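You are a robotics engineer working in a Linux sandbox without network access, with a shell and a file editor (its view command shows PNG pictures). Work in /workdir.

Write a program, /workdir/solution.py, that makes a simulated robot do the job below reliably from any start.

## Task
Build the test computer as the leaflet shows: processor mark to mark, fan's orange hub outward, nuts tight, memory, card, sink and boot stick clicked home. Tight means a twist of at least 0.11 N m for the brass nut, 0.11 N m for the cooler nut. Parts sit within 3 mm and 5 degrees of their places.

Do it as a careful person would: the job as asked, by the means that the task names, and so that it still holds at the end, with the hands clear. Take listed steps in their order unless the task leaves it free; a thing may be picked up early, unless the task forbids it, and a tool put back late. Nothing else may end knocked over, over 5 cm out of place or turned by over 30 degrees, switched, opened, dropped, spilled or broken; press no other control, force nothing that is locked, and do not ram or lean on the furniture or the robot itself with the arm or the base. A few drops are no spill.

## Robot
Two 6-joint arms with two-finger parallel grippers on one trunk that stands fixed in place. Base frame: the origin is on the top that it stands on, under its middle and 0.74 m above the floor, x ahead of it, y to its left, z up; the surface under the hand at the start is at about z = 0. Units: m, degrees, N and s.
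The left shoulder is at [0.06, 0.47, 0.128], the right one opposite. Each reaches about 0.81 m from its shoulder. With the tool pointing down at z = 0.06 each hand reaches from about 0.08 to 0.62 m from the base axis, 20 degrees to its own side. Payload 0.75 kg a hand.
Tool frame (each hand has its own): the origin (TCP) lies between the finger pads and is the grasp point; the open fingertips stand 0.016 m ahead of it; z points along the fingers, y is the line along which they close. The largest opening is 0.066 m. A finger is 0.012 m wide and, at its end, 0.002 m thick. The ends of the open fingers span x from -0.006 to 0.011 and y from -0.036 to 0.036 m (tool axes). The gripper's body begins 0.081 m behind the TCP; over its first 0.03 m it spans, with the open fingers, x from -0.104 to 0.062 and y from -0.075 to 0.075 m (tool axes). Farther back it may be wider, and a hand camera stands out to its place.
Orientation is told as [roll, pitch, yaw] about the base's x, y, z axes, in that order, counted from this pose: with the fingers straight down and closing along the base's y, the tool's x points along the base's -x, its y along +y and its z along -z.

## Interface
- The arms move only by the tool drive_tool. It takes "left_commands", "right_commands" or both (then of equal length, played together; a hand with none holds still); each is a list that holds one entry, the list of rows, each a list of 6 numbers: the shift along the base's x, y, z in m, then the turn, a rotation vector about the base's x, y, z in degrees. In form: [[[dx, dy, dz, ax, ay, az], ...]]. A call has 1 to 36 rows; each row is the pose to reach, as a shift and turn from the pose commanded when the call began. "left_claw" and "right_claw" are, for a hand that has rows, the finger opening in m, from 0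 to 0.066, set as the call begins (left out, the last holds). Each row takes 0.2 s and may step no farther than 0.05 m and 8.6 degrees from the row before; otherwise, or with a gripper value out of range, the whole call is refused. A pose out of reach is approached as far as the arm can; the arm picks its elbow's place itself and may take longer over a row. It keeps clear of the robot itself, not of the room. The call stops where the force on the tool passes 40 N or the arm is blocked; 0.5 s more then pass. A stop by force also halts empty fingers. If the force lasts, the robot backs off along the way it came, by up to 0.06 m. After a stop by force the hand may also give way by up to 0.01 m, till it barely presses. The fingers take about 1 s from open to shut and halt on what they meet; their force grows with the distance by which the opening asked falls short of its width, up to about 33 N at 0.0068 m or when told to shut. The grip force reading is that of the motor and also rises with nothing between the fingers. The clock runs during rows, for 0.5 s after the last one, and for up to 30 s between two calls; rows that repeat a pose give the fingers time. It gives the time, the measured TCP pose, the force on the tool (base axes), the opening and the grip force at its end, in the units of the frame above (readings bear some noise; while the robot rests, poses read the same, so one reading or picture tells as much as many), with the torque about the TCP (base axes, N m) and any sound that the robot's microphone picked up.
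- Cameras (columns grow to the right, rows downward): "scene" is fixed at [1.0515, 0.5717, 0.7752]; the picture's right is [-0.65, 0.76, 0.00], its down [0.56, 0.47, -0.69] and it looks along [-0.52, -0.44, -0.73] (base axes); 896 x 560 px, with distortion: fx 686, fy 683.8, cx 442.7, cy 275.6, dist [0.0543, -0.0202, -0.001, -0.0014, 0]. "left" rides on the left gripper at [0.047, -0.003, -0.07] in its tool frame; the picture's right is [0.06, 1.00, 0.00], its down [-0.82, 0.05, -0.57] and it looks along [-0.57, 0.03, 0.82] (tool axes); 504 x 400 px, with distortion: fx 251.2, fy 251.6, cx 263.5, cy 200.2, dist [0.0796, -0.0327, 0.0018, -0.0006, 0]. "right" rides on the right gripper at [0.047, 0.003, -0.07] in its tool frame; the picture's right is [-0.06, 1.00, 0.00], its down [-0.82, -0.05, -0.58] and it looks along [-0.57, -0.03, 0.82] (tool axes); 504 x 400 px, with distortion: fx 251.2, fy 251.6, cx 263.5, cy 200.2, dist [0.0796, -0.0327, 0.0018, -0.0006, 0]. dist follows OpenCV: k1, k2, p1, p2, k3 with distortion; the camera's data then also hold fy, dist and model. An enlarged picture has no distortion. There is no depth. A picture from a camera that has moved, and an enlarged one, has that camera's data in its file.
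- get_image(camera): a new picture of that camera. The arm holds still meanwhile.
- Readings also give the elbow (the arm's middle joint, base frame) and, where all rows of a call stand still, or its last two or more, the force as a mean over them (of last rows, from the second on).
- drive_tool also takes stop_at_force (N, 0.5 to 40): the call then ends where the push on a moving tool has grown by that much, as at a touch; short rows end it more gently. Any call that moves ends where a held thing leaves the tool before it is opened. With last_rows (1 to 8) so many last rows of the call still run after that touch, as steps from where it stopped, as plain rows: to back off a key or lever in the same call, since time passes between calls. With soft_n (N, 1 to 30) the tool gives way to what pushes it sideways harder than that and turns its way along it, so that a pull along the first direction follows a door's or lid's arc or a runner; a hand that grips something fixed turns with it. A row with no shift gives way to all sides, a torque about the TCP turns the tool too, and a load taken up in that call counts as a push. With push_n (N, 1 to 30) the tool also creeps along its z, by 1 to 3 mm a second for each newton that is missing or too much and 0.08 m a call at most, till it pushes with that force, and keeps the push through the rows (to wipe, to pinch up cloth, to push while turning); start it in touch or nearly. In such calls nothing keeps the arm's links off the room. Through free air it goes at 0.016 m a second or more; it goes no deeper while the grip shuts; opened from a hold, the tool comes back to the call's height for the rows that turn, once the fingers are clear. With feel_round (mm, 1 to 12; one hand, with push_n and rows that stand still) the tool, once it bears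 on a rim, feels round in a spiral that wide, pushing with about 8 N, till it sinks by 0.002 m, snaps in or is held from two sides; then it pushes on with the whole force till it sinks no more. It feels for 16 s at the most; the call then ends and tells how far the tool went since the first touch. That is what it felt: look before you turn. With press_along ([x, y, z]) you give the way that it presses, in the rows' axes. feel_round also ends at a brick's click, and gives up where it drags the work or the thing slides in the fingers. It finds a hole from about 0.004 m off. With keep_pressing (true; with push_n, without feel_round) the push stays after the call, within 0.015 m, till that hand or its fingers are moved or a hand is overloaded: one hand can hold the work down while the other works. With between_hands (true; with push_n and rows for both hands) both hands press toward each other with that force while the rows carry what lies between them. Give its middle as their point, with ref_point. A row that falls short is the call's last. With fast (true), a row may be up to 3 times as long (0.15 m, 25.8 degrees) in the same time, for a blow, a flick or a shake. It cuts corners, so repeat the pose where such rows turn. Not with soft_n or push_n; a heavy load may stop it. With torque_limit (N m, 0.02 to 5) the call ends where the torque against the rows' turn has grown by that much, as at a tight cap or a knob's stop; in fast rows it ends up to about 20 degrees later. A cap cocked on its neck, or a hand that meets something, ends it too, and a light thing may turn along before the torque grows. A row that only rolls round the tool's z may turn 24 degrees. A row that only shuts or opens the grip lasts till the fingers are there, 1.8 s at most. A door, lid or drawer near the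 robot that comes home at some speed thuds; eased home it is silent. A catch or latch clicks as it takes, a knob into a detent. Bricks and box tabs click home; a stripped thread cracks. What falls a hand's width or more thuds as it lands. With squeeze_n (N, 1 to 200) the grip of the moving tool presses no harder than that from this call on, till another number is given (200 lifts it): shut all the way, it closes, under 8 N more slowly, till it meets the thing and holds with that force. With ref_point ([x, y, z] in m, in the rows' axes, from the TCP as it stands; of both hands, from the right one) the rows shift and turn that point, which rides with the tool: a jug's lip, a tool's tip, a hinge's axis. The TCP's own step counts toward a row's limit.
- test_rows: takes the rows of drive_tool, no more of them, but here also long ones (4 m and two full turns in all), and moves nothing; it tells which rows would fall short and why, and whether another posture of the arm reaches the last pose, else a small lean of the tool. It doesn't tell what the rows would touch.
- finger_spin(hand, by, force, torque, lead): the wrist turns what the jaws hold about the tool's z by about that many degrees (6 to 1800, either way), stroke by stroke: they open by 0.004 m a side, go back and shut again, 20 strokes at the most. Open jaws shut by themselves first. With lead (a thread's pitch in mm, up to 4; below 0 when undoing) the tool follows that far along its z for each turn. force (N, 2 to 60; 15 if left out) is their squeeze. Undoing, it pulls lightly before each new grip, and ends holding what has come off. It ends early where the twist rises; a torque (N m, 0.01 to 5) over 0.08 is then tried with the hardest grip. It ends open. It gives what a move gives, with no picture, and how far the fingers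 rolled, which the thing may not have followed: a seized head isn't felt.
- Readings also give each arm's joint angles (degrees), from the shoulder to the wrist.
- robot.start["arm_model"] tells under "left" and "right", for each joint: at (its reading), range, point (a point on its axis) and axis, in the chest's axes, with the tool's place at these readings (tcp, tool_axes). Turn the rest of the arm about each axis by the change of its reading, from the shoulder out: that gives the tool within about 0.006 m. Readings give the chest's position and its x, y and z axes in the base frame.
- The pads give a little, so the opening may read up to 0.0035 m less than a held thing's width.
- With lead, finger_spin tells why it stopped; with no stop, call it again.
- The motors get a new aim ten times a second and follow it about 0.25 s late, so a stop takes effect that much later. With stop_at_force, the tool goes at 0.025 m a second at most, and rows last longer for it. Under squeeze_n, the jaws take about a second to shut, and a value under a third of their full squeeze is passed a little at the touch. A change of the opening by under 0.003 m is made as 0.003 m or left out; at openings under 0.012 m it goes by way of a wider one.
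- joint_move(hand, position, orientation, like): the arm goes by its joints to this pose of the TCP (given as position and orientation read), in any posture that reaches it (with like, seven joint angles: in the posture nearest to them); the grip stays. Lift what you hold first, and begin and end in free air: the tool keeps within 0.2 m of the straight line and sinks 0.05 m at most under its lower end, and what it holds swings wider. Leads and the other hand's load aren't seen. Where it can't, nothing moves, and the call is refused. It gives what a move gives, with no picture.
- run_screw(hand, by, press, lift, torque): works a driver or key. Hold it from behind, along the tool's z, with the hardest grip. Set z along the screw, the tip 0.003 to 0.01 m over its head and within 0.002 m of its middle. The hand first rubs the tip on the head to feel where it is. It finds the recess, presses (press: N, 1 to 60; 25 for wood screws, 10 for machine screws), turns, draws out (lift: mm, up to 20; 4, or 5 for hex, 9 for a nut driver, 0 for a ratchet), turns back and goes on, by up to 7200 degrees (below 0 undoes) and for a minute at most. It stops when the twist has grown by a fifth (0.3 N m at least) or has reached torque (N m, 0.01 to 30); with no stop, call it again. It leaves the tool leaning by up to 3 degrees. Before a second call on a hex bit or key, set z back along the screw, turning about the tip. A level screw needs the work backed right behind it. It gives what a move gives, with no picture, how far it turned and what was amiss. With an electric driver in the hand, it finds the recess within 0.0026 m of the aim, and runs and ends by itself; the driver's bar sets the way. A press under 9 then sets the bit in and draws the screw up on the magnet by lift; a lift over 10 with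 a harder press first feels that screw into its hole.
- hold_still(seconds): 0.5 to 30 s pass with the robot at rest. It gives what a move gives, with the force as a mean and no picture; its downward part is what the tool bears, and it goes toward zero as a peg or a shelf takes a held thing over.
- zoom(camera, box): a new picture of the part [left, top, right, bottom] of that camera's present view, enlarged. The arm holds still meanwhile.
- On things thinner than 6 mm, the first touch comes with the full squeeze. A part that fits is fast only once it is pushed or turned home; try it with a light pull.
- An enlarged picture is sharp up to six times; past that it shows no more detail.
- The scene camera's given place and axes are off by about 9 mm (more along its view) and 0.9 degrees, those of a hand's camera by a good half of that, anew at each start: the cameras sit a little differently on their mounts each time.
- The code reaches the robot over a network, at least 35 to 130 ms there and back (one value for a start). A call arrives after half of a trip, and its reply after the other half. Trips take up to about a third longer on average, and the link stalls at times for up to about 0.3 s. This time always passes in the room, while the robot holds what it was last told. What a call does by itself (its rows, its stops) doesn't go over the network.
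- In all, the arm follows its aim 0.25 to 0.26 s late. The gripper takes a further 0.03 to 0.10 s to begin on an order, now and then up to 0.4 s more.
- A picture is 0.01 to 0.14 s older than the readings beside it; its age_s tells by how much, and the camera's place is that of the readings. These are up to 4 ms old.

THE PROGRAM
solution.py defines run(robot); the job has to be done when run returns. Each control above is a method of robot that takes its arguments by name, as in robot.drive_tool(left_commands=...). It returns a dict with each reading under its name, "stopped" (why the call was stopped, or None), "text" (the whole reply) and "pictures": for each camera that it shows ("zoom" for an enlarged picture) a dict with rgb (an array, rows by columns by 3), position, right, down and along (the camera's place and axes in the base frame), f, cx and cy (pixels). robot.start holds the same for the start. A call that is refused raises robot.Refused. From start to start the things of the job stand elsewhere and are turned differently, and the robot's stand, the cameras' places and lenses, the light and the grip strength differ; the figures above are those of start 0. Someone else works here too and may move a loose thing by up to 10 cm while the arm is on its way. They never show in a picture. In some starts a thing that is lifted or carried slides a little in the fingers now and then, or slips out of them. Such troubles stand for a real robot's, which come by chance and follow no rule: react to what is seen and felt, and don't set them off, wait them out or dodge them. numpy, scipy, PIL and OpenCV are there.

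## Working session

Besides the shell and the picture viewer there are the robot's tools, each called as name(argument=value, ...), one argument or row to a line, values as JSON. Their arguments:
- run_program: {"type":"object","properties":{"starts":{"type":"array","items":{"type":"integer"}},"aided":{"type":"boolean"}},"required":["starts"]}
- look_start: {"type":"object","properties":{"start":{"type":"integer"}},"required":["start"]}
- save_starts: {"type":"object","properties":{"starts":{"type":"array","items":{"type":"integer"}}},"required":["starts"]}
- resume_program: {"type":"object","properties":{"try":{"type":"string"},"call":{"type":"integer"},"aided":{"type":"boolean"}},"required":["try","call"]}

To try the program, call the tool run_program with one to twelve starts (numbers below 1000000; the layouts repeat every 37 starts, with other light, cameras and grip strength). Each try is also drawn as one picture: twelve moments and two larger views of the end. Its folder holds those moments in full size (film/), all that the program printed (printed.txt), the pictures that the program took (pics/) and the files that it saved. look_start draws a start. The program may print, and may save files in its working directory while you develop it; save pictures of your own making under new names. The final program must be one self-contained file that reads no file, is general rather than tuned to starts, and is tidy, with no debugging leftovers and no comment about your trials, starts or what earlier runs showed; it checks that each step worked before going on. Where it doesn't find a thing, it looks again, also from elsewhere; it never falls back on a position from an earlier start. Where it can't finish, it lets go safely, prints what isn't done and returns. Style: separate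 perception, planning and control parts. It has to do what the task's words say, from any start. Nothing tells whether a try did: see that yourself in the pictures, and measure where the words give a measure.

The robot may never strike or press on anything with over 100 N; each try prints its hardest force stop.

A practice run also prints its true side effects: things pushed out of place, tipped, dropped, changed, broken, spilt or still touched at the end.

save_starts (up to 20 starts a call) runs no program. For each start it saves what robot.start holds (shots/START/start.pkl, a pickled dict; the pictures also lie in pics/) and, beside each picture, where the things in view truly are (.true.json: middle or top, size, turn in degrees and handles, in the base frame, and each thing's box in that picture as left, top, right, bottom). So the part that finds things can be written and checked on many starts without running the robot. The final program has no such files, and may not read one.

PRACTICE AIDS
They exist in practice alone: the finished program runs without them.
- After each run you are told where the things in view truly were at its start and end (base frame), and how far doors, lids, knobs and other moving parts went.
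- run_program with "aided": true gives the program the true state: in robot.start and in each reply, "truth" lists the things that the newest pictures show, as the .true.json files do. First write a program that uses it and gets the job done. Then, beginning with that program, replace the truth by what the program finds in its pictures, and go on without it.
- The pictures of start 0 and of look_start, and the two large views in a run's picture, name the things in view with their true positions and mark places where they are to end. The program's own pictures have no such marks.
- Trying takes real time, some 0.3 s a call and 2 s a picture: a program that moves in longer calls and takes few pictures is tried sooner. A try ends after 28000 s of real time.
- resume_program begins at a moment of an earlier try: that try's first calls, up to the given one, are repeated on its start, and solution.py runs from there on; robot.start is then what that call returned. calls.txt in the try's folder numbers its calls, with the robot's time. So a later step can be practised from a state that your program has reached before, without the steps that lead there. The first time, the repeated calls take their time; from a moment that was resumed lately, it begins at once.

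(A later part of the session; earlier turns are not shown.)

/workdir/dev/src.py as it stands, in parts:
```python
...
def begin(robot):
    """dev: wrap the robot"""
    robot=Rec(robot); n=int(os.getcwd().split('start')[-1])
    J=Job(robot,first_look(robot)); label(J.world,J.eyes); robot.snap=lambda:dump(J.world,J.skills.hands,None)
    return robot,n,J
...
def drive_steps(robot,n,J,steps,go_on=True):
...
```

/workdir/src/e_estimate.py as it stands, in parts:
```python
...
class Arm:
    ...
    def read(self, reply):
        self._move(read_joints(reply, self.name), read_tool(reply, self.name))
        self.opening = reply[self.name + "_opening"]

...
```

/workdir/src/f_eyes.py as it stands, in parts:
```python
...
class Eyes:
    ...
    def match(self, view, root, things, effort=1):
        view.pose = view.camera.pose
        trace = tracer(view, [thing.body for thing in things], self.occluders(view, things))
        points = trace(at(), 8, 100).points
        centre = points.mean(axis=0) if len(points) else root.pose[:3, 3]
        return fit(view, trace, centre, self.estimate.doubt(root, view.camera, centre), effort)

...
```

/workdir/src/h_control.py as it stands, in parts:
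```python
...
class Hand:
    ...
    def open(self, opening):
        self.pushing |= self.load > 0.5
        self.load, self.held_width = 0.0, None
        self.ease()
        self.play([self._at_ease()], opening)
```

```bash
cd /workdir; cat src/b_parts.py; df -h /workdir | tail -1; du -sh runs; free -m
```

```text
# ======================================================================================
# The kinds of part: how each may be gripped, how it may lie, and what it takes to seat it
# ======================================================================================


@dataclass
class Pinch:
    """Two opposite faces: their normal, distance, and the spots between them for the pads, best first (mm)."""
    axis: np.ndarray
    width: float
    spots: list
    sweep: float = 60

    def tools(self, inward):
        """Tool poses with their costs, leaning about the line between the pads by up to the sweep from a direction."""
        angles = [angle for angle in np.arange(-180, 180, 7.5) if abs(angle) <= self.sweep]
        for (*spot, cost), angle, side in product(self.spots, angles, (1, -1)):
            along, across = rot(self.axis * angle * DEG) @ inward, side * self.axis
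            axes = np.c_[np.cross(across, along), across, along]
            yield pose(axes, np.array(spot) * MM - axes @ PAD), cost


@dataclass
class Grasps:
    """Tool poses in a part's frame, with the width gripped and a cost for each."""
    tools: np.ndarray
    widths: np.ndarray
    costs: np.ndarray
    checked: dict = field(default_factory=dict)

    @staticmethod
    def listed(entries):
        """Grasps from a list of (tool, width, cost), without repeats."""
        found = {fingerprint(entry[0]): entry for entry in reversed(entries)}
        return Grasps(*map(np.array, zip(*found.values()))) if found else None

    def free(self, index, shape):
        """Whether the open hand keeps clear of the part itself."""
        if index not in self.checked:
            hand = hand_bodies(self.tools[index], opened(self.widths[index], 2.5 * MM))
            self.checked[index] = gap(skin(hand), [(shape, at())], MM) >= 0.15 * MM
        return self.checked[index]


@dataclass(eq=False)
class Kind:
    """Heights are in millimetres above the seat: of its mouth, of the part before it is fastened, and of letting go.
    Pinches serve while it is upright, holds when it has fallen. Of the turns that leave its outline as it is,
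    alike ones give other ways to sit in the seat, twins differ in colour, and the same ones can't be told apart."""
    shape: Shape
    pinches: list
    holds: list
    mouth: float
    snug: float = 0.0
    let_go: float = 0.0
    alike: list = field(default_factory=lambda: [at()])
    twins: list = field(default_factory=lambda: [at()])
    same: list = field(default_factory=lambda: [at()])
    clicks: bool = False
    screws: bool = False
    stands: bool = False
    focus: tuple = (0, 0, 0)
    crown: tuple = (0, 0)
    aside: tuple = (0, 0, 0)
    weight: float = 0.1
    play: float = 0.0

    @cached_property
    def middle(self):
        return (self.shape.low + self.shape.high) / 2

    @cached_property
    def size(self):
        return np.linalg.norm(self.shape.high - self.shape.low) / 2

    @cached_property
    def attitudes(self):
        """The ways in which it stands or lies steadily on a level top, as far as their outlines differ."""
        found = {}
        for tip, yaw in product((0 * X, 90 * X, -90 * X, 90 * Y, -90 * Y, 180 * X), range(0, 360, 15)):
            turned = at(yaw=yaw) @ pose(rot(tip * DEG))
            looks = (pose((turned @ a @ b @ c)[:3, :3]) for a, b, c in product(self.alike, self.twins, self.same))
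            extent = np.abs(pose(rot(tip * DEG))[:3, :3]) @ (self.shape.high - self.shape.low)
            if extent[:2].min() > 0.24 * extent[2]:
                found.setdefault(min(map(fingerprint, looks)), turned[:3, :3])
        return sorted(found.values(), key=lambda axes: -round(axes[2, 2]))

    @cached_property
    def grasps(self):
        found = []
        for pinch in self.pinches:
            inward = -Z if abs(pinch.axis[2]) < 0.5 else X
            for tool, cost in pinch.tools(inward):
                found += [(turn @ tool, pinch.width * MM, cost) for turn in self.alike]
        return Grasps.listed(found)

    def righted(self, place):
        """The most upright of the poses that can't be told from a given one."""
        return max((place @ turn for turn in self.same), key=lambda each: 10 * each[2, 2] + np.trace(each))

    def lying_grasps(self, place):
        """Grasps from above on a part that lies any way: deep enough to reach its faces, yet clear of what it lies on."""
        found = []
        for hold, turn in product(self.holds, self.alike):
            down = -(place @ turn)[2, :3]
            if abs(hold.axis @ down) > 0.8:
                continue
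            floor = (self.shape.skin @ down).max()
            for tool, cost in hold.tools(unit(down - hold.axis * (hold.axis @ down))):
                lowest = (carry(tool, TIP) @ down).max() + abs(hold.axis @ down) * hold.width * MM / 2
                for lift in max(lowest - floor + 0.8 * MM, 0) + np.array([0, 2.5 * MM]):
                    if lift * (tool[:3, 2] @ down) < 4.9 * MM and lift * abs(tool[:3, 0] @ down) < 3 * MM:
                        found.append((turn @ shift(-lift * down) @ tool, hold.width * MM, cost + 4 + lift / MM))
        return Grasps.listed(found)


def fingerprint(matrix):
    return np.round(matrix[:3] * [99.7, 99.7, 99.7, 1997]).astype(int).tobytes()


def turns(count, axis=Z, centre=(0, 0, 0)):
    return [turn_about(axis * 2 * np.pi * index / count, np.array(centre) * MM) for index in range(count)]


def grid(xs, ys, zs, middle=(0, 0), cost=0.0):
    """Spots for the pads: the worse the farther from the middle, and each level a little worse than the one before."""
    return [(x, y, z, cost + np.hypot(x - middle[0], y - middle[1]) / 15 + 0.4 * rank)
            for x, y, (rank, z) in product(xs, ys, enumerate(zs))]


def nut_kind(colour):
    return Kind(nut(colour), [Pinch(Y, 15.7, grid([0], [0], (8, 9.5)))],
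                [Pinch(Y, 15.7, grid([0], [0], [7.9])), Pinch(Z, 12.9, grid([0], [0], [6.45]))],
                mouth=7.2, snug=4.2, alike=turns(24), stands=True, screws=True)


BOARD = Kind(board(), [Pinch(Y, 44.5, grid([3.4], [0], (4.8, 5.6, 6.4), (3.4, 0)), 45),
                       Pinch(X, 44.5, grid([20], [16.6], (4.8, 5.6, 6.4), (20, 0)), 45)], [], mouth=9, weight=3)
BRASS_NUT, COOLER_NUT = nut_kind(BRASS), nut_kind(BLACK)
COIN = Kind(coin(), [Pinch(X, 3.2, grid([0], [0], (15, 17, 19)), 0)], [Pinch(Y, 20, grid([0], [0], [10]))],
            mouth=8.4, alike=turns(24, X, (0, 0, 10)), play=4.5)
SINK = Kind(sink(), [Pinch(X, 24, grid([0], (0, -9, 9), (9, 12))), Pinch(Y, 36, grid([0], [0], (9, 12)))],
            [Pinch(axis, width, grid([0], [0], [8.5])) for axis, width in ((X, 24), (Y, 36), (Z, 17))],
            mouth=3.5, snug=1.1, alike=turns(2), clicks=True, stands=True)
PROCESSOR = Kind(processor(), [Pinch(axis, 35, grid([0], [0], (5.6, 6.3, 7, 7.6)), 40) for axis in (X, Y)],
                 [Pinch(axis, 35, grid([0], [0], [2.3])) for axis in (X, Y)], mouth=2, twins=turns(4), stands=True)
CONTACT_FRAME = Kind(
    contact_frame(),
    [Pinch(Y, 56, grid((0, -18, 18), [0], (5, 5.8, 6.6))), Pinch(X, 56, grid([0], (0, -18, 18), (5, 5.8, 6.6))),
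     Pinch(Y, 5.45, grid([0], (25.3, -25.3), (5, 5.8, 6.6))), Pinch(X, 5.45, grid((25.3, -25.3), [0], (5, 5.8, 6.6)))],
    [Pinch(Y, 5.45, grid((0, -15, 15), (25.3, -25.3), [3.25])), Pinch(X, 5.45, grid((25.3, -25.3), (0, -15, 15), [3.25])),
     Pinch(Z, 6.5, grid((25.3, -25.3), (25.3, 0, -25.3), [3.25]) + grid([0], (25.3, -25.3), [3.25]))],
    mouth=4.7, same=[a @ b for a, b in product(turns(4), turns(2, X, (0, 0, 3.25)))], stands=True)
COOLER = Kind(cooler(), [Pinch(Y, 40, grid((0, -22, 22), [0], (92, 99)), 100)],
              [Pinch(Y, 40, grid((-28, 28), [0], (80, 95))), Pinch(X, 18.2, grid([0], (-50, 50), [9.5])),
               Pinch(X, 35.6, grid([0], (-12, 12), [4]))], mouth=10, weight=3, stands=True)
FAN = Kind(fan(), [Pinch(Y, 25, grid([0], [0], [77]) + grid((-30, 30), [0], [74]), 100)],
           [Pinch(Y, 25, grid((-35, 0, 35), [0], (75, 5)) + grid((-35, 35), [0], [40]))],
           mouth=45, let_go=10, twins=turns(2), same=turns(4, Y, (0, 0, 40)), weight=1, aside=(0, -6, 0), stands=True)
MEMORY = Kind(memory(), [Pinch(Y, 6.6, grid((0, -15, 15, -30, 30, -50, 52), [0], (29, 34)), 100)],
              [Pinch(Y, 6.6, grid((0, -25, 25, -52, 52), [0], (30, 17))), Pinch(Z, 40, grid((0, -20, 20, -40, 40), [0], [20]))],
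              mouth=4.5, snug=0.7, twins=turns(2), clicks=True, weight=0.3)
CARD_TAB = Pinch(Z, 1.6, grid([14], [111], [111.2]))
CARD = Kind(card(), [Pinch(X, 30.8, grid([14.6], (0, -20, 20, -45, 45), [92], (14.6, 0))
                           + grid([14.6], (0, -20, 20), (76, 62), (14.6, 0), 2), 100)],
            [Pinch(X, 30.8, grid([14.6], (0, -35, 35, -70, 80), (95, 22), (14.6, 0)) + grid([14.6], (-70, 80), [58], (14.6, 0)))],
            mouth=8.2, snug=1.6, clicks=True, focus=(7, 55, 55), crown=(4, 0), weight=3)
BOOT_STICK = Kind(boot_stick(), [Pinch(X, 9.1, grid([0], (0, -5, 5), (36, 41, 31, 26, 21)), 90),
                                 Pinch(Y, 18, grid([0], [0], (36, 41, 22)), 90)],
                  [Pinch(axis, width, grid([0], [0], (28, 38, 18))) for axis, width in ((X, 9.1), (Y, 18))],
                  mouth=7.6, snug=4, same=turns(2), clicks=True)
DRIVE = Kind(drive(), [Pinch(Y, 9.7, grid((0, -20, 20), [0], [88]), 100)],
             [Pinch(Y, 9.7, grid((-28, 0, 28), [0], (92, 8)) + grid((-28, 28), [0], [50]))],
             mouth=31, same=turns(2), weight=0.6)
/dev/vda        252G  3.4G   78G   5% /
1.8G	runs
               total        used        free      shared  buff/cache   available
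Mem:            3984         348        3397          13         469        3636
Swap:              0           0           0
```

```bash
cd /workdir; cat > solution.py <<'EOF'
import sys; sys.path.insert(0,'/workdir/dev')
from src import *
def run(robot):
    robot,n,J=begin(robot); robot.cap=2300
    steps=list(range(18))
    say=sys.stdout; sys.stdout=OUT[0]
    try: drive_steps(robot,n,J,steps)
    finally: sys.stdout=say
    print('not done',[i for i in steps if J.steps[i] not in J.done])
EOF
timeout 500 ./py dev/dry.py 4 2>&1 | cut -c1-900; cp -r src bak/src_016
```

```text
4 0:r2r2 0s T[2] | 1:l2l3r2r1+r2r1 5s | 2:l2l4 1s | 3:l2l2r2r3a 1s | 4:l10l9 12s | 5:l3l3r3r3+r3r3 4s | 6:l4l5r4r3+r4r3 32s | 7:l2l3r1r2+r2r2 1s | 8:l2l4 2s | 9:l2l3r7r3+r7r3 14s | 10:l1l2r2r2+r2r2 1s T[6, 5] | 11:l4l2r2r4a 1s | 12:l4l2r2r3a 1s | 13:r1r2 0s T[4] | 14:l3l2 0s | 15:l3l1r1r3a 1s | 16:l1l4 0s | 17:l1l2 0s RSS 205
```

run_program(
  starts=[148,149,150,151,152,153,154,155,158,162,164,166],
)

```text
start 148: the program ran to its end; ended at 2305 s after 1285 calls; force stops 0; side effects: none; picture: runs/016_start148/film.png
truly, at the start (base frame, m): test frame middle [0.5, 0.04, 0.074], turned 90.0 degrees; main board middle [0.567, -0.28, 0.035], turned 90.0 degrees; coin cell middle [0.647, 0.452, 0.014], turned 90.0 degrees; test processor middle [0.583, 0.275, 0.014], turned 90.0 degrees; contact frame middle [0.507, 0.28, 0.015], turned 90.0 degrees; tower cooler middle [0.41, 0.415, 0.058], turned 90.0 degrees; cooler fan middle [0.282, 0.313, 0.04], turned -158.0 degrees; slim drive middle [0.51, 0.34, 0.054], turned 90.0 degrees; slim drive middle [0.51, 0.38, 0.054], turned 90.0 degrees; brass nut middle [0.645, 0.262, 0.011], turned 90.0 degrees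; brass nut middle [0.645, 0.299, 0.011], turned 90.0 degrees; chipset sink middle [0.59, 0.34, 0.013], turned 90.0 degrees; cooler nut middle [0.645, 0.373, 0.011], turned 90.0 degrees; cooler nut middle [0.645, 0.41, 0.011], turned 90.0 degrees; memory stick middle [0.545, 0.421, 0.024], turned 90.0 degrees; memory stick middle [0.545, 0.459, 0.024], turned 90.0 degrees
truly, at the end (base frame, m): test frame middle [0.468, 0.022, 0.074], turned 93.0 degrees; main board middle [0.471, -0.019, 0.041], turned 93.0 degrees; coin cell middle [0.554, -0.02, 0.037], turned -87.0 degrees; test processor middle [0.491, -0.018, 0.031], turned 94.0 degrees; contact frame middle [0.491, -0.017, 0.029], turned 93.0 degrees; tower cooler middle [0.491, -0.018, 0.087], turned 94.0 degrees; cooler fan middle [0.493, -0.05, 0.101], turned 94.0 degrees; slim drive middle [0.508, 0.34, 0.054], turned 90.0 degrees; slim drive middle [0.509, 0.38, 0.054], turned 90.0 degrees; brass nut middle [0.643, 0.262, 0.011], turned 90.0 degrees; brass nut middle [0.396, -0.124, 0.032], turned 155.0 degrees; chipset sink middle [0.547, 0.03, 0.036], turned 92.0 degrees; cooler nut middle [0.488, 0.034, 0.05], turned -102.0 degrees; cooler nut middle [0.494, -0.07, 0.055], turned 128.0 degrees; memory stick middle [0.544, 0.421, 0.024], turned 90.0 degrees; memory stick middle [0.544, 0.459, 0.024], turned 90.0 degrees
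not done [9, 11, 12, 13, 14, 15, 16, 17]

start 149: the program ran to its end; ended at 2300 s after 1295 calls; force stops 0; side effects: none; picture: runs/016_start149/film.png
truly, at the start (base frame, m): test frame middle [0.45, -0.06, 0.074], turned 90.0 degrees; main board middle [0.517, -0.38, 0.035], turned 90.0 degrees; coin cell middle [0.597, 0.352, 0.014], turned 90.0 degrees; test processor middle [0.533, 0.175, 0.014], turned 90.0 degrees; contact frame middle [0.457, 0.18, 0.015], turned 90.0 degrees; tower cooler middle [0.36, 0.315, 0.058], turned 90.0 degrees; cooler fan middle [0.192, 0.219, 0.04], turned -104.0 degrees; slim drive middle [0.46, 0.24, 0.054], turned 90.0 degrees; slim drive middle [0.46, 0.28, 0.054], turned 90.0 degrees; brass nut middle [0.598, 0.232, 0.011], turned -9.0 degrees; brass nut middle [0.595, 0.199, 0.011], turned 90.0 degrees; chipset sink middle [0.593, 0.311, 0.013], turned -4.0 degrees; cooler nut middle [0.595, 0.273, 0.011], turned 90.0 degrees; cooler nut middle [0.493, 0.394, 0.007], turned -4.0 degrees; memory stick middle [0.495, 0.321, 0.024], turned 90.0 degrees; memory stick middle [0.495, 0.359, 0.024], turned 90.0 degrees
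truly, at the end (base frame, m): test frame middle [0.416, -0.043, 0.074], turned 90.0 degrees; main board middle [0.416, -0.085, 0.041], turned 90.0 degrees; coin cell middle [0.499, -0.089, 0.037], turned -90.0 degrees; test processor middle [0.436, -0.084, 0.031], turned 91.0 degrees; contact frame middle [0.436, -0.084, 0.029], turned 91.0 degrees; tower cooler middle [0.435, -0.085, 0.086], turned 90.0 degrees; cooler fan middle [0.435, -0.118, 0.1], turned 90.0 degrees; slim drive middle [0.46, 0.24, 0.054], turned 90.0 degrees; slim drive middle [0.46, 0.28, 0.054], turned 90.0 degrees; brass nut middle [0.498, 0.016, 0.032], turned -63.0 degrees; chipset sink middle [0.495, -0.039, 0.036], turned -90.0 degrees; cooler nut middle [0.436, -0.033, 0.05], turned -143.0 degrees; memory stick middle [0.437, -0.171, 0.048], turned 90.0 degrees; memory stick middle [0.438, -0.189, 0.048], turned 90.0 degrees; video card middle [0.35, -0.044, 0.084], turned 90.0 degrees; brass nut middle [0.35, 0.046, 0.146], turned 128.0 degrees
not done [15, 16, 17]

start 150: the program ran to its end; ended at 1904 s after 1121 calls; force stops 1, the hardest at 40 N; side effects: none; picture: runs/016_start150/film.png
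truly, at the start (base frame, m): test frame middle [0.4, 0.04, 0.074], turned 90.0 degrees; main board middle [0.467, -0.28, 0.035], turned 90.0 degrees; coin cell middle [0.547, 0.452, 0.014], turned 90.0 degrees; test processor middle [0.483, 0.275, 0.014], turned 90.0 degrees; contact frame middle [0.407, 0.28, 0.015], turned 90.0 degrees; tower cooler middle [0.31, 0.415, 0.058], turned 90.0 degrees; cooler fan middle [0.208, 0.301, 0.04], turned -110.0 degrees; slim drive middle [0.41, 0.34, 0.054], turned 90.0 degrees; slim drive middle [0.41, 0.38, 0.054], turned 90.0 degrees; brass nut middle [0.584, 0.329, 0.007], turned -36.0 degrees; brass nut middle [0.545, 0.299, 0.011], turned 90.0 degrees; chipset sink middle [0.51, 0.342, 0.013], turned -87.0 degrees; cooler nut middle [0.545, 0.373, 0.011], turned 90.0 degrees; cooler nut middle [0.587, 0.397, 0.007], turned -74.0 degrees; memory stick middle [0.445, 0.421, 0.024], turned 90.0 degrees; memory stick middle [0.445, 0.459, 0.024], turned 90.0 degrees
truly, at the end (base frame, m): test frame middle [0.4, 0.041, 0.074], turned 90.0 degrees; main board middle [0.4, 0.0, 0.041], turned 90.0 degrees; coin cell middle [0.483, -0.006, 0.037], turned 90.0 degrees; test processor middle [0.42, -0.001, 0.031], turned 90.0 degrees; contact frame middle [0.42, 0.0, 0.029], turned 90.0 degrees; tower cooler middle [0.419, 0.001, 0.086], turned 90.0 degrees; cooler fan middle [0.42, -0.032, 0.1], turned 90.0 degrees; slim drive middle [0.455, 0.156, 0.066], turned 90.0 degrees; slim drive middle [0.454, 0.186, 0.066], turned 90.0 degrees; brass nut middle [0.334, 0.13, 0.146], turned -98.0 degrees; brass nut middle [0.482, 0.099, 0.032], turned 65.0 degrees; chipset sink middle [0.479, 0.045, 0.036], turned 90.0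 degrees; cooler nut middle [0.42, 0.052, 0.05], turned -127.0 degrees; cooler nut middle [0.42, -0.052, 0.05], turned -61.0 degrees; memory stick middle [0.421, -0.086, 0.048], turned 90.0 degrees; memory stick middle [0.421, -0.104, 0.048], turned 90.0 degrees
not done []

start 151: the program ran to its end; ended at 2313 s after 367 calls; force stops 0; side effects: none; picture: runs/016_start151/film.png
truly, at the start (base frame, m): test frame middle [0.45, -0.06, 0.074], turned 90.0 degrees; main board middle [0.517, -0.38, 0.035], turned 90.0 degrees; coin cell middle [0.597, 0.352, 0.014], turned 90.0 degrees; test processor middle [0.533, 0.175, 0.014], turned 90.0 degrees; contact frame middle [0.457, 0.18, 0.015], turned 90.0 degrees; tower cooler middle [0.35, 0.273, 0.058], turned -106.0 degrees; cooler fan middle [0.36, 0.175, 0.044], turned 90.0 degrees; slim drive middle [0.46, 0.24, 0.054], turned 90.0 degrees; slim drive middle [0.46, 0.28, 0.054], turned 90.0 degrees; brass nut middle [0.595, 0.162, 0.011], turned 90.0 degrees; brass nut middle [0.604, 0.394, 0.007], turned 137.0 degrees; chipset sink middle [0.54, 0.24, 0.013], turned 90.0 degrees; cooler nut middle [0.595, 0.273, 0.011], turned 90.0 degrees; cooler nut middle [0.341, 0.373, 0.011], turned -49.0 degrees; memory stick middle [0.495, 0.321, 0.024], turned 90.0 degrees; memory stick middle [0.495, 0.359, 0.024], turned 90.0 degrees
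truly, at the end (base frame, m): test frame middle [0.416, -0.044, 0.074], turned 90.0 degrees; main board middle [0.415, -0.079, 0.05], turned 90.0 degrees; coin cell middle [0.597, 0.352, 0.014], turned 90.0 degrees; test processor middle [0.533, 0.175, 0.014], turned 90.0 degrees; contact frame middle [0.457, 0.18, 0.015], turned 90.0 degrees; tower cooler middle [0.35, 0.273, 0.058], turned -106.0 degrees; cooler fan middle [0.36, 0.175, 0.044], turned 90.0 degrees; slim drive middle [0.46, 0.24, 0.054], turned 90.0 degrees; slim drive middle [0.46, 0.28, 0.054], turned 90.0 degrees; brass nut middle [0.595, 0.162, 0.011], turned 90.0 degrees; brass nut middle [0.604, 0.394, 0.007], turned 137.0 degrees; chipset sink middle [0.54, 0.24, 0.013], turned 90.0 degrees; cooler nut middle [0.595, 0.273, 0.011], turned 90.0 degrees; cooler nut middle [0.341, 0.373, 0.011], turned -49.0 degrees; memory stick middle [0.495, 0.321, 0.024], turned 90.0 degrees; memory stick middle [0.495, 0.359, 0.024], turned 90.0 degrees
not done [0, 1, 2, 3, 4, 5, 6, 7, 8, 9, 10, 11, 12, 13, 14, 15, 16, 17]

start 152: the program ran to its end; ended at 2303 s after 1227 calls; force stops 1, the hardest at 41 N; side effects: pc stick is still touched; picture: runs/016_start152/film.png
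truly, at the start (base frame, m): test frame middle [0.45, -0.06, 0.074], turned 90.0 degrees; main board middle [0.517, -0.38, 0.035], turned 90.0 degrees; coin cell middle [0.597, 0.352, 0.014], turned 90.0 degrees; test processor middle [0.533, 0.175, 0.014], turned 90.0 degrees; contact frame middle [0.457, 0.18, 0.015], turned 90.0 degrees; tower cooler middle [0.36, 0.315, 0.058], turned 90.0 degrees; cooler fan middle [0.36, 0.175, 0.044], turned 90.0 degrees; slim drive middle [0.46, 0.24, 0.054], turned 90.0 degrees; slim drive middle [0.46, 0.28, 0.054], turned 90.0 degrees; brass nut middle [0.595, 0.162, 0.011], turned 90.0 degrees; brass nut middle [0.595, 0.199, 0.011], turned 90.0 degrees; chipset sink middle [0.54, 0.24, 0.013], turned 90.0 degrees; cooler nut middle [0.597, 0.244, 0.011], turned -149.0 degrees; cooler nut middle [0.595, 0.31, 0.011], turned 90.0 degrees; memory stick middle [0.495, 0.321, 0.024], turned 90.0 degrees; memory stick middle [0.495, 0.359, 0.024], turned 90.0 degrees
truly, at the end (base frame, m): test frame middle [0.413, -0.041, 0.074], turned 90.0 degrees; main board middle [0.412, -0.084, 0.041], turned 90.0 degrees; coin cell middle [0.495, -0.089, 0.037], turned -89.0 degrees; test processor middle [0.432, -0.084, 0.031], turned 90.0 degrees; contact frame middle [0.432, -0.084, 0.029], turned 91.0 degrees; tower cooler middle [0.431, -0.083, 0.086], turned 90.0 degrees; cooler fan middle [0.43, -0.116, 0.1], turned 90.0 degrees; slim drive middle [0.46, 0.24, 0.054], turned 90.0 degrees; slim drive middle [0.46, 0.28, 0.054], turned 90.0 degrees; brass nut middle [0.494, 0.017, 0.032], turned -17.0 degrees; brass nut middle [0.333, -0.184, 0.032], turned 65.0 degrees; chipset sink middle [0.491, -0.039, 0.036],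 turned -91.0 degrees; cooler nut middle [0.432, -0.032, 0.05], turned -27.0 degrees; cooler nut middle [0.432, -0.136, 0.05], turned 129.0 degrees; memory stick middle [0.433, -0.17, 0.048], turned 90.0 degrees; memory stick middle [0.433, -0.188, 0.048], turned 90.0 degrees
not done [15, 16, 17]

start 153: the program ran to its end; ended at 2302 s after 1341 calls; force stops 2, the hardest at 42 N; side effects: pc thumb nut0 is still touched; picture: runs/016_start153/film.png
truly, at the start (base frame, m): test frame middle [0.45, -0.06, 0.074], turned 90.0 degrees; main board middle [0.517, -0.38, 0.035], turned 90.0 degrees; coin cell middle [0.597, 0.352, 0.014], turned 90.0 degrees; test processor middle [0.533, 0.175, 0.014], turned 90.0 degrees; contact frame middle [0.457, 0.18, 0.015], turned 90.0 degrees; tower cooler middle [0.36, 0.315, 0.058], turned 90.0 degrees; cooler fan middle [0.207, 0.217, 0.04], turned -56.0 degrees; slim drive middle [0.46, 0.24, 0.054], turned 90.0 degrees; slim drive middle [0.46, 0.28, 0.054], turned 90.0 degrees; brass nut middle [0.595, 0.162, 0.011], turned 90.0 degrees; brass nut middle [0.595, 0.199, 0.011], turned 90.0 degrees; chipset sink middle [0.54, 0.24, 0.013], turned 90.0 degrees; cooler nut middle [0.595, 0.273, 0.011], turned 90.0 degrees; cooler nut middle [0.595, 0.31, 0.011], turned 90.0 degrees; memory stick middle [0.495, 0.321, 0.024], turned 90.0 degrees; memory stick middle [0.495, 0.359, 0.024], turned 90.0 degrees
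truly, at the end (base frame, m): test frame middle [0.42, -0.049, 0.074], turned 89.0 degrees; main board middle [0.42, -0.09, 0.041], turned 89.0 degrees; coin cell middle [0.503, -0.096, 0.037], turned -90.0 degrees; test processor middle [0.44, -0.09, 0.031], turned 89.0 degrees; contact frame middle [0.44, -0.09, 0.029], turned 89.0 degrees; tower cooler middle [0.439, -0.091, 0.086], turned 89.0 degrees; cooler fan middle [0.438, -0.124, 0.1], turned 89.0 degrees; slim drive middle [0.46, 0.239, 0.054], turned 90.0 degrees; slim drive middle [0.46, 0.279, 0.054], turned 90.0 degrees; brass nut middle [0.355, 0.041, 0.146], turned 16.0 degrees; brass nut middle [0.503, 0.008, 0.032], turned -24.0 degrees; chipset sink middle [0.5, -0.046, 0.036], turned 89.0 degrees; cooler nut middle [0.441, -0.038, 0.05], turned -98.0 degrees; cooler nut middle [0.439, -0.142, 0.05], turned -179.0 degrees; memory stick middle [0.44, -0.176, 0.048], turned 89.0 degrees; memory stick middle [0.439, -0.194, 0.048], turned 89.0 degrees
not done [14, 15, 16, 17]

start 154: the program ran to its end; ended at 2301 s after 1542 calls; force stops 0; side effects: pc memory0 is still touched; pc fan is still touched; picture: runs/016_start154/film.png
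truly, at the start (base frame, m): test frame middle [0.497, -0.02, 0.074], turned 91.0 degrees; main board middle [0.567, -0.339, 0.035], turned 91.0 degrees; coin cell middle [0.639, 0.394, 0.014], turned 91.0 degrees; test processor middle [0.577, 0.216, 0.014], turned 91.0 degrees; contact frame middle [0.501, 0.22, 0.015], turned 91.0 degrees; tower cooler middle [0.402, 0.354, 0.058], turned 91.0 degrees; cooler fan middle [0.404, 0.214, 0.044], turned 91.0 degrees; slim drive middle [0.503, 0.28, 0.054], turned 91.0 degrees; slim drive middle [0.503, 0.32, 0.054], turned 91.0 degrees; brass nut middle [0.678, 0.334, 0.007], turned -174.0 degrees; brass nut middle [0.639, 0.241, 0.011], turned 91.0 degrees; chipset sink middle [0.583, 0.281, 0.013], turned 91.0 degrees; cooler nut middle [0.638, 0.315, 0.011], turned 91.0 degrees; cooler nut middle [0.638, 0.352, 0.011], turned 91.0 degrees; memory stick middle [0.538, 0.361, 0.024], turned 91.0 degrees; memory stick middle [0.537, 0.399, 0.024], turned 91.0 degrees
truly, at the end (base frame, m): test frame middle [0.459, 0.0, 0.074], turned 91.0 degrees; main board middle [0.46, -0.043, 0.041], turned 91.0 degrees; coin cell middle [0.543, -0.046, 0.037], turned -89.0 degrees; contact frame middle [0.48, -0.043, 0.029], turned 91.0 degrees; tower cooler middle [0.48, -0.042, 0.086], turned 91.0 degrees; cooler fan middle [0.48, -0.075, 0.1], turned 91.0 degrees; slim drive middle [0.503, 0.28, 0.054], turned 91.0 degrees; slim drive middle [0.503, 0.32, 0.054], turned 91.0 degrees; brass nut middle [0.678, 0.334, 0.007], turned -174.0 degrees; brass nut middle [0.54, 0.06, 0.032], turned -4.0 degrees; chipset sink middle [0.538, 0.004, 0.036], turned 91.0 degrees; cooler nut middle [0.479, 0.009, 0.05], turned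 -76.0 degrees; cooler nut middle [0.481, -0.095, 0.05], turned 121.0 degrees; memory stick middle [0.483, -0.127, 0.053], turned 91.0 degrees; memory stick middle [0.537, 0.399, 0.024], turned 91.0 degrees; video card middle [0.402, -0.34, 0.06], turned 91.0 degrees
not done [11, 12, 13, 14, 15, 16, 17]

start 155: the program ran to its end; ended at 2318 s after 1268 calls; force stops 0; side effects: none; picture: runs/016_start155/film.png
truly, at the start (base frame, m): test frame middle [0.5, -0.01, 0.074], turned 90.0 degrees; main board middle [0.567, -0.33, 0.035], turned 90.0 degrees; coin cell middle [0.647, 0.402, 0.014], turned 90.0 degrees; test processor middle [0.583, 0.225, 0.014], turned 90.0 degrees; contact frame middle [0.507, 0.23, 0.015], turned 90.0 degrees; tower cooler middle [0.41, 0.365, 0.058], turned 90.0 degrees; cooler fan middle [0.41, 0.225, 0.044], turned 90.0 degrees; slim drive middle [0.51, 0.29, 0.054], turned 90.0 degrees; slim drive middle [0.51, 0.33, 0.054], turned 90.0 degrees; brass nut middle [0.645, 0.212, 0.011], turned 90.0 degrees; brass nut middle [0.685, 0.315, 0.007], turned -140.0 degrees; chipset sink middle [0.59, 0.29, 0.013], turned 90.0 degrees; cooler nut middle [0.632, 0.293, 0.011], turned -9.0 degrees; cooler nut middle [0.634, 0.34, 0.011], turned -105.0 degrees; memory stick middle [0.545, 0.371, 0.024], turned 90.0 degrees; memory stick middle [0.545, 0.409, 0.024], turned 90.0 degrees
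truly, at the end (base frame, m): test frame middle [0.461, 0.012, 0.074], turned 91.0 degrees; main board middle [0.462, -0.029, 0.041], turned 91.0 degrees; coin cell middle [0.545, -0.034, 0.037], turned -90.0 degrees; test processor middle [0.482, -0.029, 0.031], turned 91.0 degrees; contact frame middle [0.482, -0.03, 0.029], turned 90.0 degrees; tower cooler middle [0.481, -0.029, 0.086], turned 90.0 degrees; cooler fan middle [0.482, -0.062, 0.1], turned 90.0 degrees; slim drive middle [0.51, 0.29, 0.054], turned 90.0 degrees; slim drive middle [0.51, 0.33, 0.054], turned 90.0 degrees; brass nut middle [0.542, 0.07, 0.032], turned -9.0 degrees; brass nut middle [0.685, 0.315, 0.007], turned -140.0 degrees; chipset sink middle [0.541, 0.016, 0.036], turned 90.0 degrees; cooler nut middle [0.482, 0.023, 0.05], turned -175.0 degrees; cooler nut middle [0.483, -0.081, 0.05], turned -82.0 degrees; memory stick middle [0.484, -0.115, 0.048], turned 90.0 degrees; memory stick middle [0.494, -0.178, 0.003], turned 86.0 degrees
not done [12, 13, 14, 15, 16, 17]

start 158: the program ran to its end; ended at 2099 s after 1229 calls; force stops 1, the hardest at 40 N; side effects: none; picture: runs/016_start158/film.png
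truly, at the start (base frame, m): test frame middle [0.4, -0.06, 0.074], turned 90.0 degrees; main board middle [0.467, -0.38, 0.035], turned 90.0 degrees; coin cell middle [0.547, 0.352, 0.014], turned 90.0 degrees; test processor middle [0.483, 0.175, 0.014], turned 90.0 degrees; contact frame middle [0.407, 0.18, 0.015], turned 90.0 degrees; tower cooler middle [0.31, 0.315, 0.058], turned 90.0 degrees; cooler fan middle [0.31, 0.175, 0.044], turned 90.0 degrees; slim drive middle [0.41, 0.24, 0.054], turned 90.0 degrees; slim drive middle [0.41, 0.28, 0.054], turned 90.0 degrees; brass nut middle [0.545, 0.162, 0.011], turned 90.0 degrees; brass nut middle [0.545, 0.199, 0.011], turned 90.0 degrees; chipset sink middle [0.49, 0.24, 0.013], turned 90.0 degrees; cooler nut middle [0.53, 0.277, 0.011], turned 94.0 degrees; cooler nut middle [0.545, 0.31, 0.011], turned 90.0 degrees; memory stick middle [0.445, 0.321, 0.024], turned 90.0 degrees; memory stick middle [0.445, 0.359, 0.024], turned 90.0 degrees
truly, at the end (base frame, m): test frame middle [0.4, -0.06, 0.074], turned 90.0 degrees; main board middle [0.399, -0.102, 0.041], turned 90.0 degrees; coin cell middle [0.482, -0.107, 0.037], turned -89.0 degrees; test processor middle [0.419, -0.102, 0.031], turned 90.0 degrees; contact frame middle [0.419, -0.102, 0.029], turned 90.0 degrees; tower cooler middle [0.419, -0.103, 0.086], turned 89.0 degrees; cooler fan middle [0.418, -0.135, 0.1], turned 89.0 degrees; slim drive middle [0.455, 0.056, 0.066], turned 90.0 degrees; slim drive middle [0.455, 0.085, 0.066], turned 90.0 degrees; brass nut middle [0.482, -0.002, 0.032], turned -13.0 degrees; brass nut middle [0.32, -0.202, 0.032], turned -108.0 degrees; chipset sink middle [0.478, -0.057, 0.036],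 turned -90.0 degrees; cooler nut middle [0.419, -0.154, 0.05], turned 116.0 degrees; cooler nut middle [0.419, -0.05, 0.05], turned 22.0 degrees; memory stick middle [0.42, -0.188, 0.048], turned 90.0 degrees; memory stick middle [0.42, -0.206, 0.048], turned 90.0 degrees
not done []

start 162: the program ran to its end; ended at 2301 s after 1276 calls; force stops 0; side effects: none; picture: runs/016_start162/film.png
truly, at the start (base frame, m): test frame middle [0.45, -0.06, 0.074], turned 90.0 degrees; main board middle [0.517, -0.38, 0.035], turned 90.0 degrees; coin cell middle [0.597, 0.352, 0.014], turned 90.0 degrees; test processor middle [0.533, 0.175, 0.014], turned 90.0 degrees; contact frame middle [0.457, 0.18, 0.015], turned 90.0 degrees; tower cooler middle [0.36, 0.315, 0.058], turned 90.0 degrees; cooler fan middle [0.36, 0.175, 0.044], turned 90.0 degrees; slim drive middle [0.46, 0.24, 0.054], turned 90.0 degrees; slim drive middle [0.46, 0.28, 0.054], turned 90.0 degrees; brass nut middle [0.595, 0.162, 0.011], turned 90.0 degrees; brass nut middle [0.595, 0.199, 0.011], turned 90.0 degrees; chipset sink middle [0.54, 0.24, 0.013], turned 90.0 degrees; cooler nut middle [0.483, 0.384, 0.012], turned 90.0 degrees; cooler nut middle [0.587, 0.252, 0.011], turned 120.0 degrees; memory stick middle [0.495, 0.321, 0.024], turned 90.0 degrees; memory stick middle [0.495, 0.359, 0.024], turned 90.0 degrees
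truly, at the end (base frame, m): test frame middle [0.411, -0.041, 0.074], turned 90.0 degrees; main board middle [0.411, -0.082, 0.041], turned 90.0 degrees; coin cell middle [0.494, -0.087, 0.037], turned -88.0 degrees; test processor middle [0.431, -0.082, 0.031], turned 90.0 degrees; contact frame middle [0.431, -0.081, 0.029], turned 90.0 degrees; tower cooler middle [0.431, -0.081, 0.087], turned 90.0 degrees; cooler fan middle [0.431, -0.114, 0.1], turned 90.0 degrees; slim drive middle [0.435, 0.248, 0.054], turned 97.0 degrees; slim drive middle [0.43, 0.288, 0.054], turned 97.0 degrees; brass nut middle [0.493, 0.018, 0.032], turned -12.0 degrees; brass nut middle [0.574, 0.223, 0.011], turned 97.0 degrees; chipset sink middle [0.49, -0.037, 0.036], turned -90.0 degrees; cooler nut middle [0.441, 0.394, 0.012], turned 97.0 degrees; cooler nut middle [0.214, 0.442, 0.008], turned -121.0 degrees; memory stick middle [0.461, 0.334, 0.024], turned 97.0 degrees; memory stick middle [0.457, 0.369, 0.024], turned 97.0 degrees
not done [8, 9, 11, 12, 13, 14, 15, 16, 17]

start 164: the program ran to its end; ended at 2303 s after 1500 calls; force stops 0; side effects: pc drive1 is still touched; picture: runs/016_start164/film.png
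truly, at the start (base frame, m): test frame middle [0.45, -0.06, 0.074], turned 90.0 degrees; main board middle [0.517, -0.38, 0.035], turned 90.0 degrees; coin cell middle [0.597, 0.352, 0.014], turned 90.0 degrees; test processor middle [0.533, 0.175, 0.014], turned 90.0 degrees; contact frame middle [0.457, 0.18, 0.015], turned 90.0 degrees; tower cooler middle [0.36, 0.315, 0.058], turned 90.0 degrees; cooler fan middle [0.36, 0.175, 0.044], turned 90.0 degrees; slim drive middle [0.46, 0.24, 0.054], turned 90.0 degrees; slim drive middle [0.46, 0.28, 0.054], turned 90.0 degrees; brass nut middle [0.595, 0.162, 0.011], turned 90.0 degrees; brass nut middle [0.6, 0.394, 0.007], turned 96.0 degrees; chipset sink middle [0.54, 0.24, 0.013], turned 90.0 degrees; cooler nut middle [0.595, 0.273, 0.011], turned 90.0 degrees; cooler nut middle [0.388, 0.212, 0.011], turned 168.0 degrees; memory stick middle [0.495, 0.321, 0.024], turned 90.0 degrees; memory stick middle [0.495, 0.359, 0.024], turned 90.0 degrees
truly, at the end (base frame, m): test frame middle [0.414, -0.042, 0.074], turned 90.0 degrees; main board middle [0.414, -0.085, 0.041], turned 90.0 degrees; coin cell middle [0.497, -0.09, 0.037], turned -90.0 degrees; contact frame middle [0.434, -0.085, 0.029], turned 90.0 degrees; tower cooler middle [0.433, -0.085, 0.086], turned 90.0 degrees; cooler fan middle [0.433, -0.117, 0.1], turned 90.0 degrees; slim drive middle [0.469, 0.073, 0.066], turned 90.0 degrees; slim drive middle [0.469, 0.104, 0.101], turned 90.0 degrees; brass nut middle [0.348, 0.046, 0.146], turned 11.0 degrees; brass nut middle [0.496, 0.016, 0.032], turned 57.0 degrees; chipset sink middle [0.493, -0.04, 0.036], turned -89.0 degrees; cooler nut middle [0.434, -0.033, 0.05], turned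 -74.0 degrees; memory stick middle [0.435, -0.171, 0.048], turned 90.0 degrees; memory stick middle [0.435, -0.189, 0.048], turned 90.0 degrees; video card middle [0.348, -0.044, 0.084], turned 90.0 degrees; brass nut middle [0.335, -0.185, 0.032], turned 115.0 degrees
not done [17]

start 166: the program ran to its end; ended at 2276 s after 1358 calls; force stops 0; side effects: none; picture: runs/016_start166/film.png
truly, at the start (base frame, m): test frame middle [0.45, -0.06, 0.074], turned 90.0 degrees; main board middle [0.517, -0.38, 0.035], turned 90.0 degrees; coin cell middle [0.597, 0.352, 0.014], turned 90.0 degrees; test processor middle [0.533, 0.175, 0.014], turned 90.0 degrees; contact frame middle [0.457, 0.18, 0.015], turned 90.0 degrees; tower cooler middle [0.36, 0.315, 0.058], turned 90.0 degrees; cooler fan middle [0.36, 0.175, 0.044], turned 90.0 degrees; slim drive middle [0.46, 0.24, 0.054], turned 90.0 degrees; slim drive middle [0.46, 0.28, 0.054], turned 90.0 degrees; brass nut middle [0.634, 0.252, 0.007], turned -100.0 degrees; brass nut middle [0.595, 0.199, 0.011], turned 90.0 degrees; chipset sink middle [0.54, 0.24, 0.013], turned 90.0 degrees; cooler nut middle [0.595, 0.273, 0.011], turned 90.0 degrees; cooler nut middle [0.634, 0.289, 0.007], turned -57.0 degrees; memory stick middle [0.495, 0.321, 0.024], turned 90.0 degrees; memory stick middle [0.495, 0.359, 0.024], turned 90.0 degrees
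truly, at the end (base frame, m): test frame middle [0.411, -0.041, 0.074], turned 90.0 degrees; main board middle [0.41, -0.083, 0.041], turned 90.0 degrees; coin cell middle [0.493, -0.088, 0.037], turned -88.0 degrees; test processor middle [0.43, -0.083, 0.031], turned 91.0 degrees; contact frame middle [0.43, -0.083, 0.029], turned 91.0 degrees; tower cooler middle [0.429, -0.084, 0.086], turned 90.0 degrees; cooler fan middle [0.43, -0.117, 0.1], turned 90.0 degrees; slim drive middle [0.465, 0.075, 0.066], turned 90.0 degrees; slim drive middle [0.465, 0.104, 0.066], turned 90.0 degrees; brass nut middle [0.344, 0.048, 0.146], turned -172.0 degrees; brass nut middle [0.492, 0.017, 0.032], turned -27.0 degrees; chipset sink middle [0.489, -0.038, 0.036], turned -89.0 degrees; memory stick middle [0.432, -0.169, 0.048], turned 90.0 degrees; memory stick middle [0.432, -0.187, 0.048], turned 90.0 degrees; video card middle [0.344, -0.043, 0.084], turned 91.0 degrees; brass nut middle [0.48, 0.394, 0.007], turned 66.0 degrees
not done [1]
```

```bash
cd /workdir; cat > dev/steps.py <<'EOF'
import re,sys,glob
run=sys.argv[1]
for d in sorted(glob.glob(f'/workdir/runs/{run}_start*')):
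    L=open(d+'/log.txt').read().split('\n'); marks=[(-1,0)]; tr={}; last=0
    for l in L:
        m=re.match(r'\[(\d+) (\d+)\] (.*)',l)
        if not m: continue
        last=int(m[2])
        if m[3].startswith('=====') and 'end' not in m[3]: marks.append((int(m[3].split()[1]),last))
        if m[3].startswith('TROUBLE'): tr[marks[-1][0]]=tr.get(marks[-1][0],0)+1
    ts=[t for _,t in marks]+[last]
    print(d[-3:],' '.join(f'{i}:{b-a}'+('!'*tr.get(i,0)) for (i,a),b in zip(marks,ts[1:])),[l for l in L if 'RSS' in l][-1].split(']')[1])
EOF
./py dev/steps.py 016; for d in runs/016_*; do echo == $d; grep -h -E 'TROUBLE|UNSEEN|STOPPED|REFUSED|crept' $d/log.txt | cut -c1-130 | head -14; done
```

```text
148 -1:73 0:39 1:314! 2:316! 3:52 4:46 5:123! 6:93 7:168! 8:281 9:726!!!!!!!! 10:65 11:9  RSS 483 cpu 811.37
149 -1:128 0:36 1:329 2:252 3:63 4:70 5:72 6:81 7:65 8:284 9:313 10:79 11:97 12:92 13:124 14:203 15:12  RSS 585 cpu 294.03
150 -1:62 0:38 1:213 2:210 3:32 4:39 5:27 6:31 7:35 8:274 9:304 10:74 11:93 12:81 13:69 14:182 15:64 16:27 17:49  RSS 350 cpu 156.34
151 -1:82 0:2231!!!!  RSS 426 cpu 2020.69
152 -1:69 0:35 1:389 2:262 3:51 4:55 5:63 6:92 7:68 8:267 9:400 10:71 11:104 12:96 13:34 14:206 15:41  RSS 351 cpu 231.6
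153 -1:67 0:32 1:229 2:238 3:56 4:85 5:74 6:87 7:69 8:273 9:314 10:75 11:98 12:86 13:35 14:484!!  RSS 386 cpu 243.16
154 -1:66 0:41 1:257 2:242 3:52 4:45 5:82 6:86 7:64 8:259 9:529 10:131! 11:447!!!!  RSS 454 cpu 307.05
155 -1:68 0:35 1:312! 2:237 3:55 4:75 5:63 6:93 7:62 8:262 9:358 10:62 11:96 12:540!!!!!!!  RSS 452 cpu 677.85
158 -1:37 0:26 1:229 2:250 3:57 4:49 5:78 6:82 7:65 8:267 9:336 10:68 11:97 12:86 13:40 14:200 15:61 16:35 17:35  RSS 362 cpu 188.09
162 -1:198 0:35 1:246 2:253 3:54 4:55 5:64 6:95 7:65 8:472!!!!!!!! 9:668!!!!!!!! 10:71 11:25  RSS 604 cpu 1014.46
164 -1:102 0:25 1:230 2:249 3:71! 4:54 5:64 6:85 7:72 8:248 9:323 10:82 11:93 12:90 13:31 14:286 15:57 16:108! 17:33  RSS 351 cpu 254.43
166 -1:65 0:28 1:381!!!!!!!! 2:242 3:49 4:53 5:67 6:89 7:65 8:270 9:314 10:88 11:95 12:89 13:38 14:201 15:61 16:44 17:37  RSS 434 cpu 361.5
== runs/016_start148
[20 19] crept 1.41
[29 28] crept 1.38
[33 38] crept 0.99
[35 42] crept 1.61
[41 56] crept 0.83
[62 73] crept 1.14
[64 78] crept 0.74
[73 86] crept 0.86
[76 98] crept 0.95
[81 101] crept 0.81
[94 112] crept 0.8
[98 151] crept 1.29
[106 156] crept 1.5
[107 156] crept 0.83
== runs/016_start149
[20 19] crept 1.55
[29 29] crept 1.88
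[34 38] crept 0.85
[42 70] crept 0.62
[50 113] crept 0.95
[69 128] crept 0.85
[72 140] crept 1.05
[80 148] crept 0.98
[82 151] crept 1.24
[86 153] crept 0.85
[100 164] crept 1.14
[113 196] crept 0.64
[115 200] crept 0.72
[132 222] crept 1.02
== runs/016_start150
[30 30] crept 1.23
[36 44] crept 0.62
[46 58] crept 0.62
[50 62] crept 1.08
[54 73] crept 1.22
[64 84] crept 0.79
[84 100] crept 0.91
[88 117] crept 1.34
[96 123] crept 1.13
[98 128] crept 1.08
[101 129] crept 1.8
[116 141] crept 1.5
[121 153] crept 0.77
[139 224] crept 0.75
== runs/016_start151
[20 18] crept 1.41
[22 18] crept 0.88
[28 30] crept 1.84
[33 40] crept 1.05
[36 45] crept 1.02
[37 45] crept 1.04
[46 68] crept 0.86
[63 82] crept 1.57
[67 95] crept 1.53
[77 103] crept 1.35
[79 107]    STOPPED stopped in row 13 (right hand): the held thing left the tool; the commanded pose is now the measured one
[79 107] TROUBLE Dropped('it slipped out of the right hand') 
[87 132] crept 1.14
[89 141] crept 0.99
== runs/016_start152
[20 20] crept 0.61
[27 28] crept 1.4
[33 42] crept 0.63
[57 69] crept 0.82
[60 80] crept 1.68
[69 88] crept 1.19
[71 92] crept 1.42
[75 95] crept 1.05
[86 104] crept 1.23
[91 137] crept 0.96
[99 145] crept 0.8
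[101 150] crept 0.82
[111 166] crept 0.76
[119 173] crept 0.7
== runs/016_start153
[20 18] crept 1.2
[29 28] crept 1.85
[35 41] crept 1.26
[41 53] crept 1.15
[58 67] crept 1.16
[61 78] crept 1.22
[69 84] crept 1.36
[72 87] crept 1.61
[76 89] crept 1.57
[90 99] crept 1.34
[95 119] crept 1.49
[105 127] crept 1.2
[107 131] crept 1.33
[118 147] crept 1.06
== runs/016_start154
[20 19] crept 1.32
[30 28] crept 2.02
[34 38] crept 1.15
[36 41] crept 2.29
[39 49] crept 1.18
[59 66] crept 1.33
[64 74] crept 1.11
[73 82] crept 1.36
[77 94] crept 1.31
[83 98] crept 1.15
[94 107] crept 1.12
[98 147] crept 1.65
[107 154] crept 1.48
[110 158] crept 1.47
== runs/016_start155
[20 18] crept 1.55
[28 27] crept 2.33
[32 36] crept 1.0
[34 41] crept 1.58
[40 52] crept 1.09
[59 68] crept 1.32
[64 75] crept 1.34
[75 84] crept 1.6
[78 88] crept 1.63
[82 90] crept 1.31
[100 103] crept 1.47
[105 142] crept 1.49
[110 145] crept 0.93
[114 148] crept 1.21
== runs/016_start158
[21 19] crept 0.73
[88 110] crept 0.63
[90 118] crept 0.78
[94 121] crept 1.03
[104 129] crept 1.12
[107 133] crept 0.97
[124 203] crept 0.94
[137 272] crept 1.15
[143 292] crept 0.86
[147 304] crept 1.4
[156 311] crept 1.31
[157 311] crept 0.62
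[160 322] crept 1.32
[161 322] crept 1.69
== runs/016_start162
[20 19] crept 1.33
[30 28] crept 1.46
[36 42] crept 1.03
[44 74] crept 0.77
[52 116] crept 0.87
[57 120] crept 1.32
[60 124] crept 1.04
[62 127] crept 1.1
[65 131] crept 1.46
[68 135] crept 1.02
[73 140] crept 1.64
[76 144] crept 0.96
[79 148] crept 1.57
[82 153] crept 1.58
== runs/016_start164
[20 18] crept 1.4
[28 18] crept 0.86
[30 27] crept 1.89
[34 36] crept 0.65
[36 40] crept 0.89
[50 54] crept 1.57
[53 57] crept 1.75
[56 61] crept 1.99
[59 65] crept 1.97
[62 68] crept 1.7
[65 72] crept 1.88
[71 77] crept 1.74
[93 102] crept 0.85
[122 142] crept 0.94
== runs/016_start166
[20 20] crept 0.95
[27 29] crept 1.42
[55 65] crept 1.35
[84 114] crept 1.39
[89 117] crept 1.7
[95 121] crept 1.8
[100 125] TROUBLE Missing("the fingers don't get round the brass nut") 
[108 144] crept 1.0
[112 165] crept 1.49
[118 169] crept 2.32
[123 172] crept 1.36
[128 176] TROUBLE Missing("the fingers don't get round the brass nut") 
[136 194] crept 0.71
[138 198] crept 0.64
```

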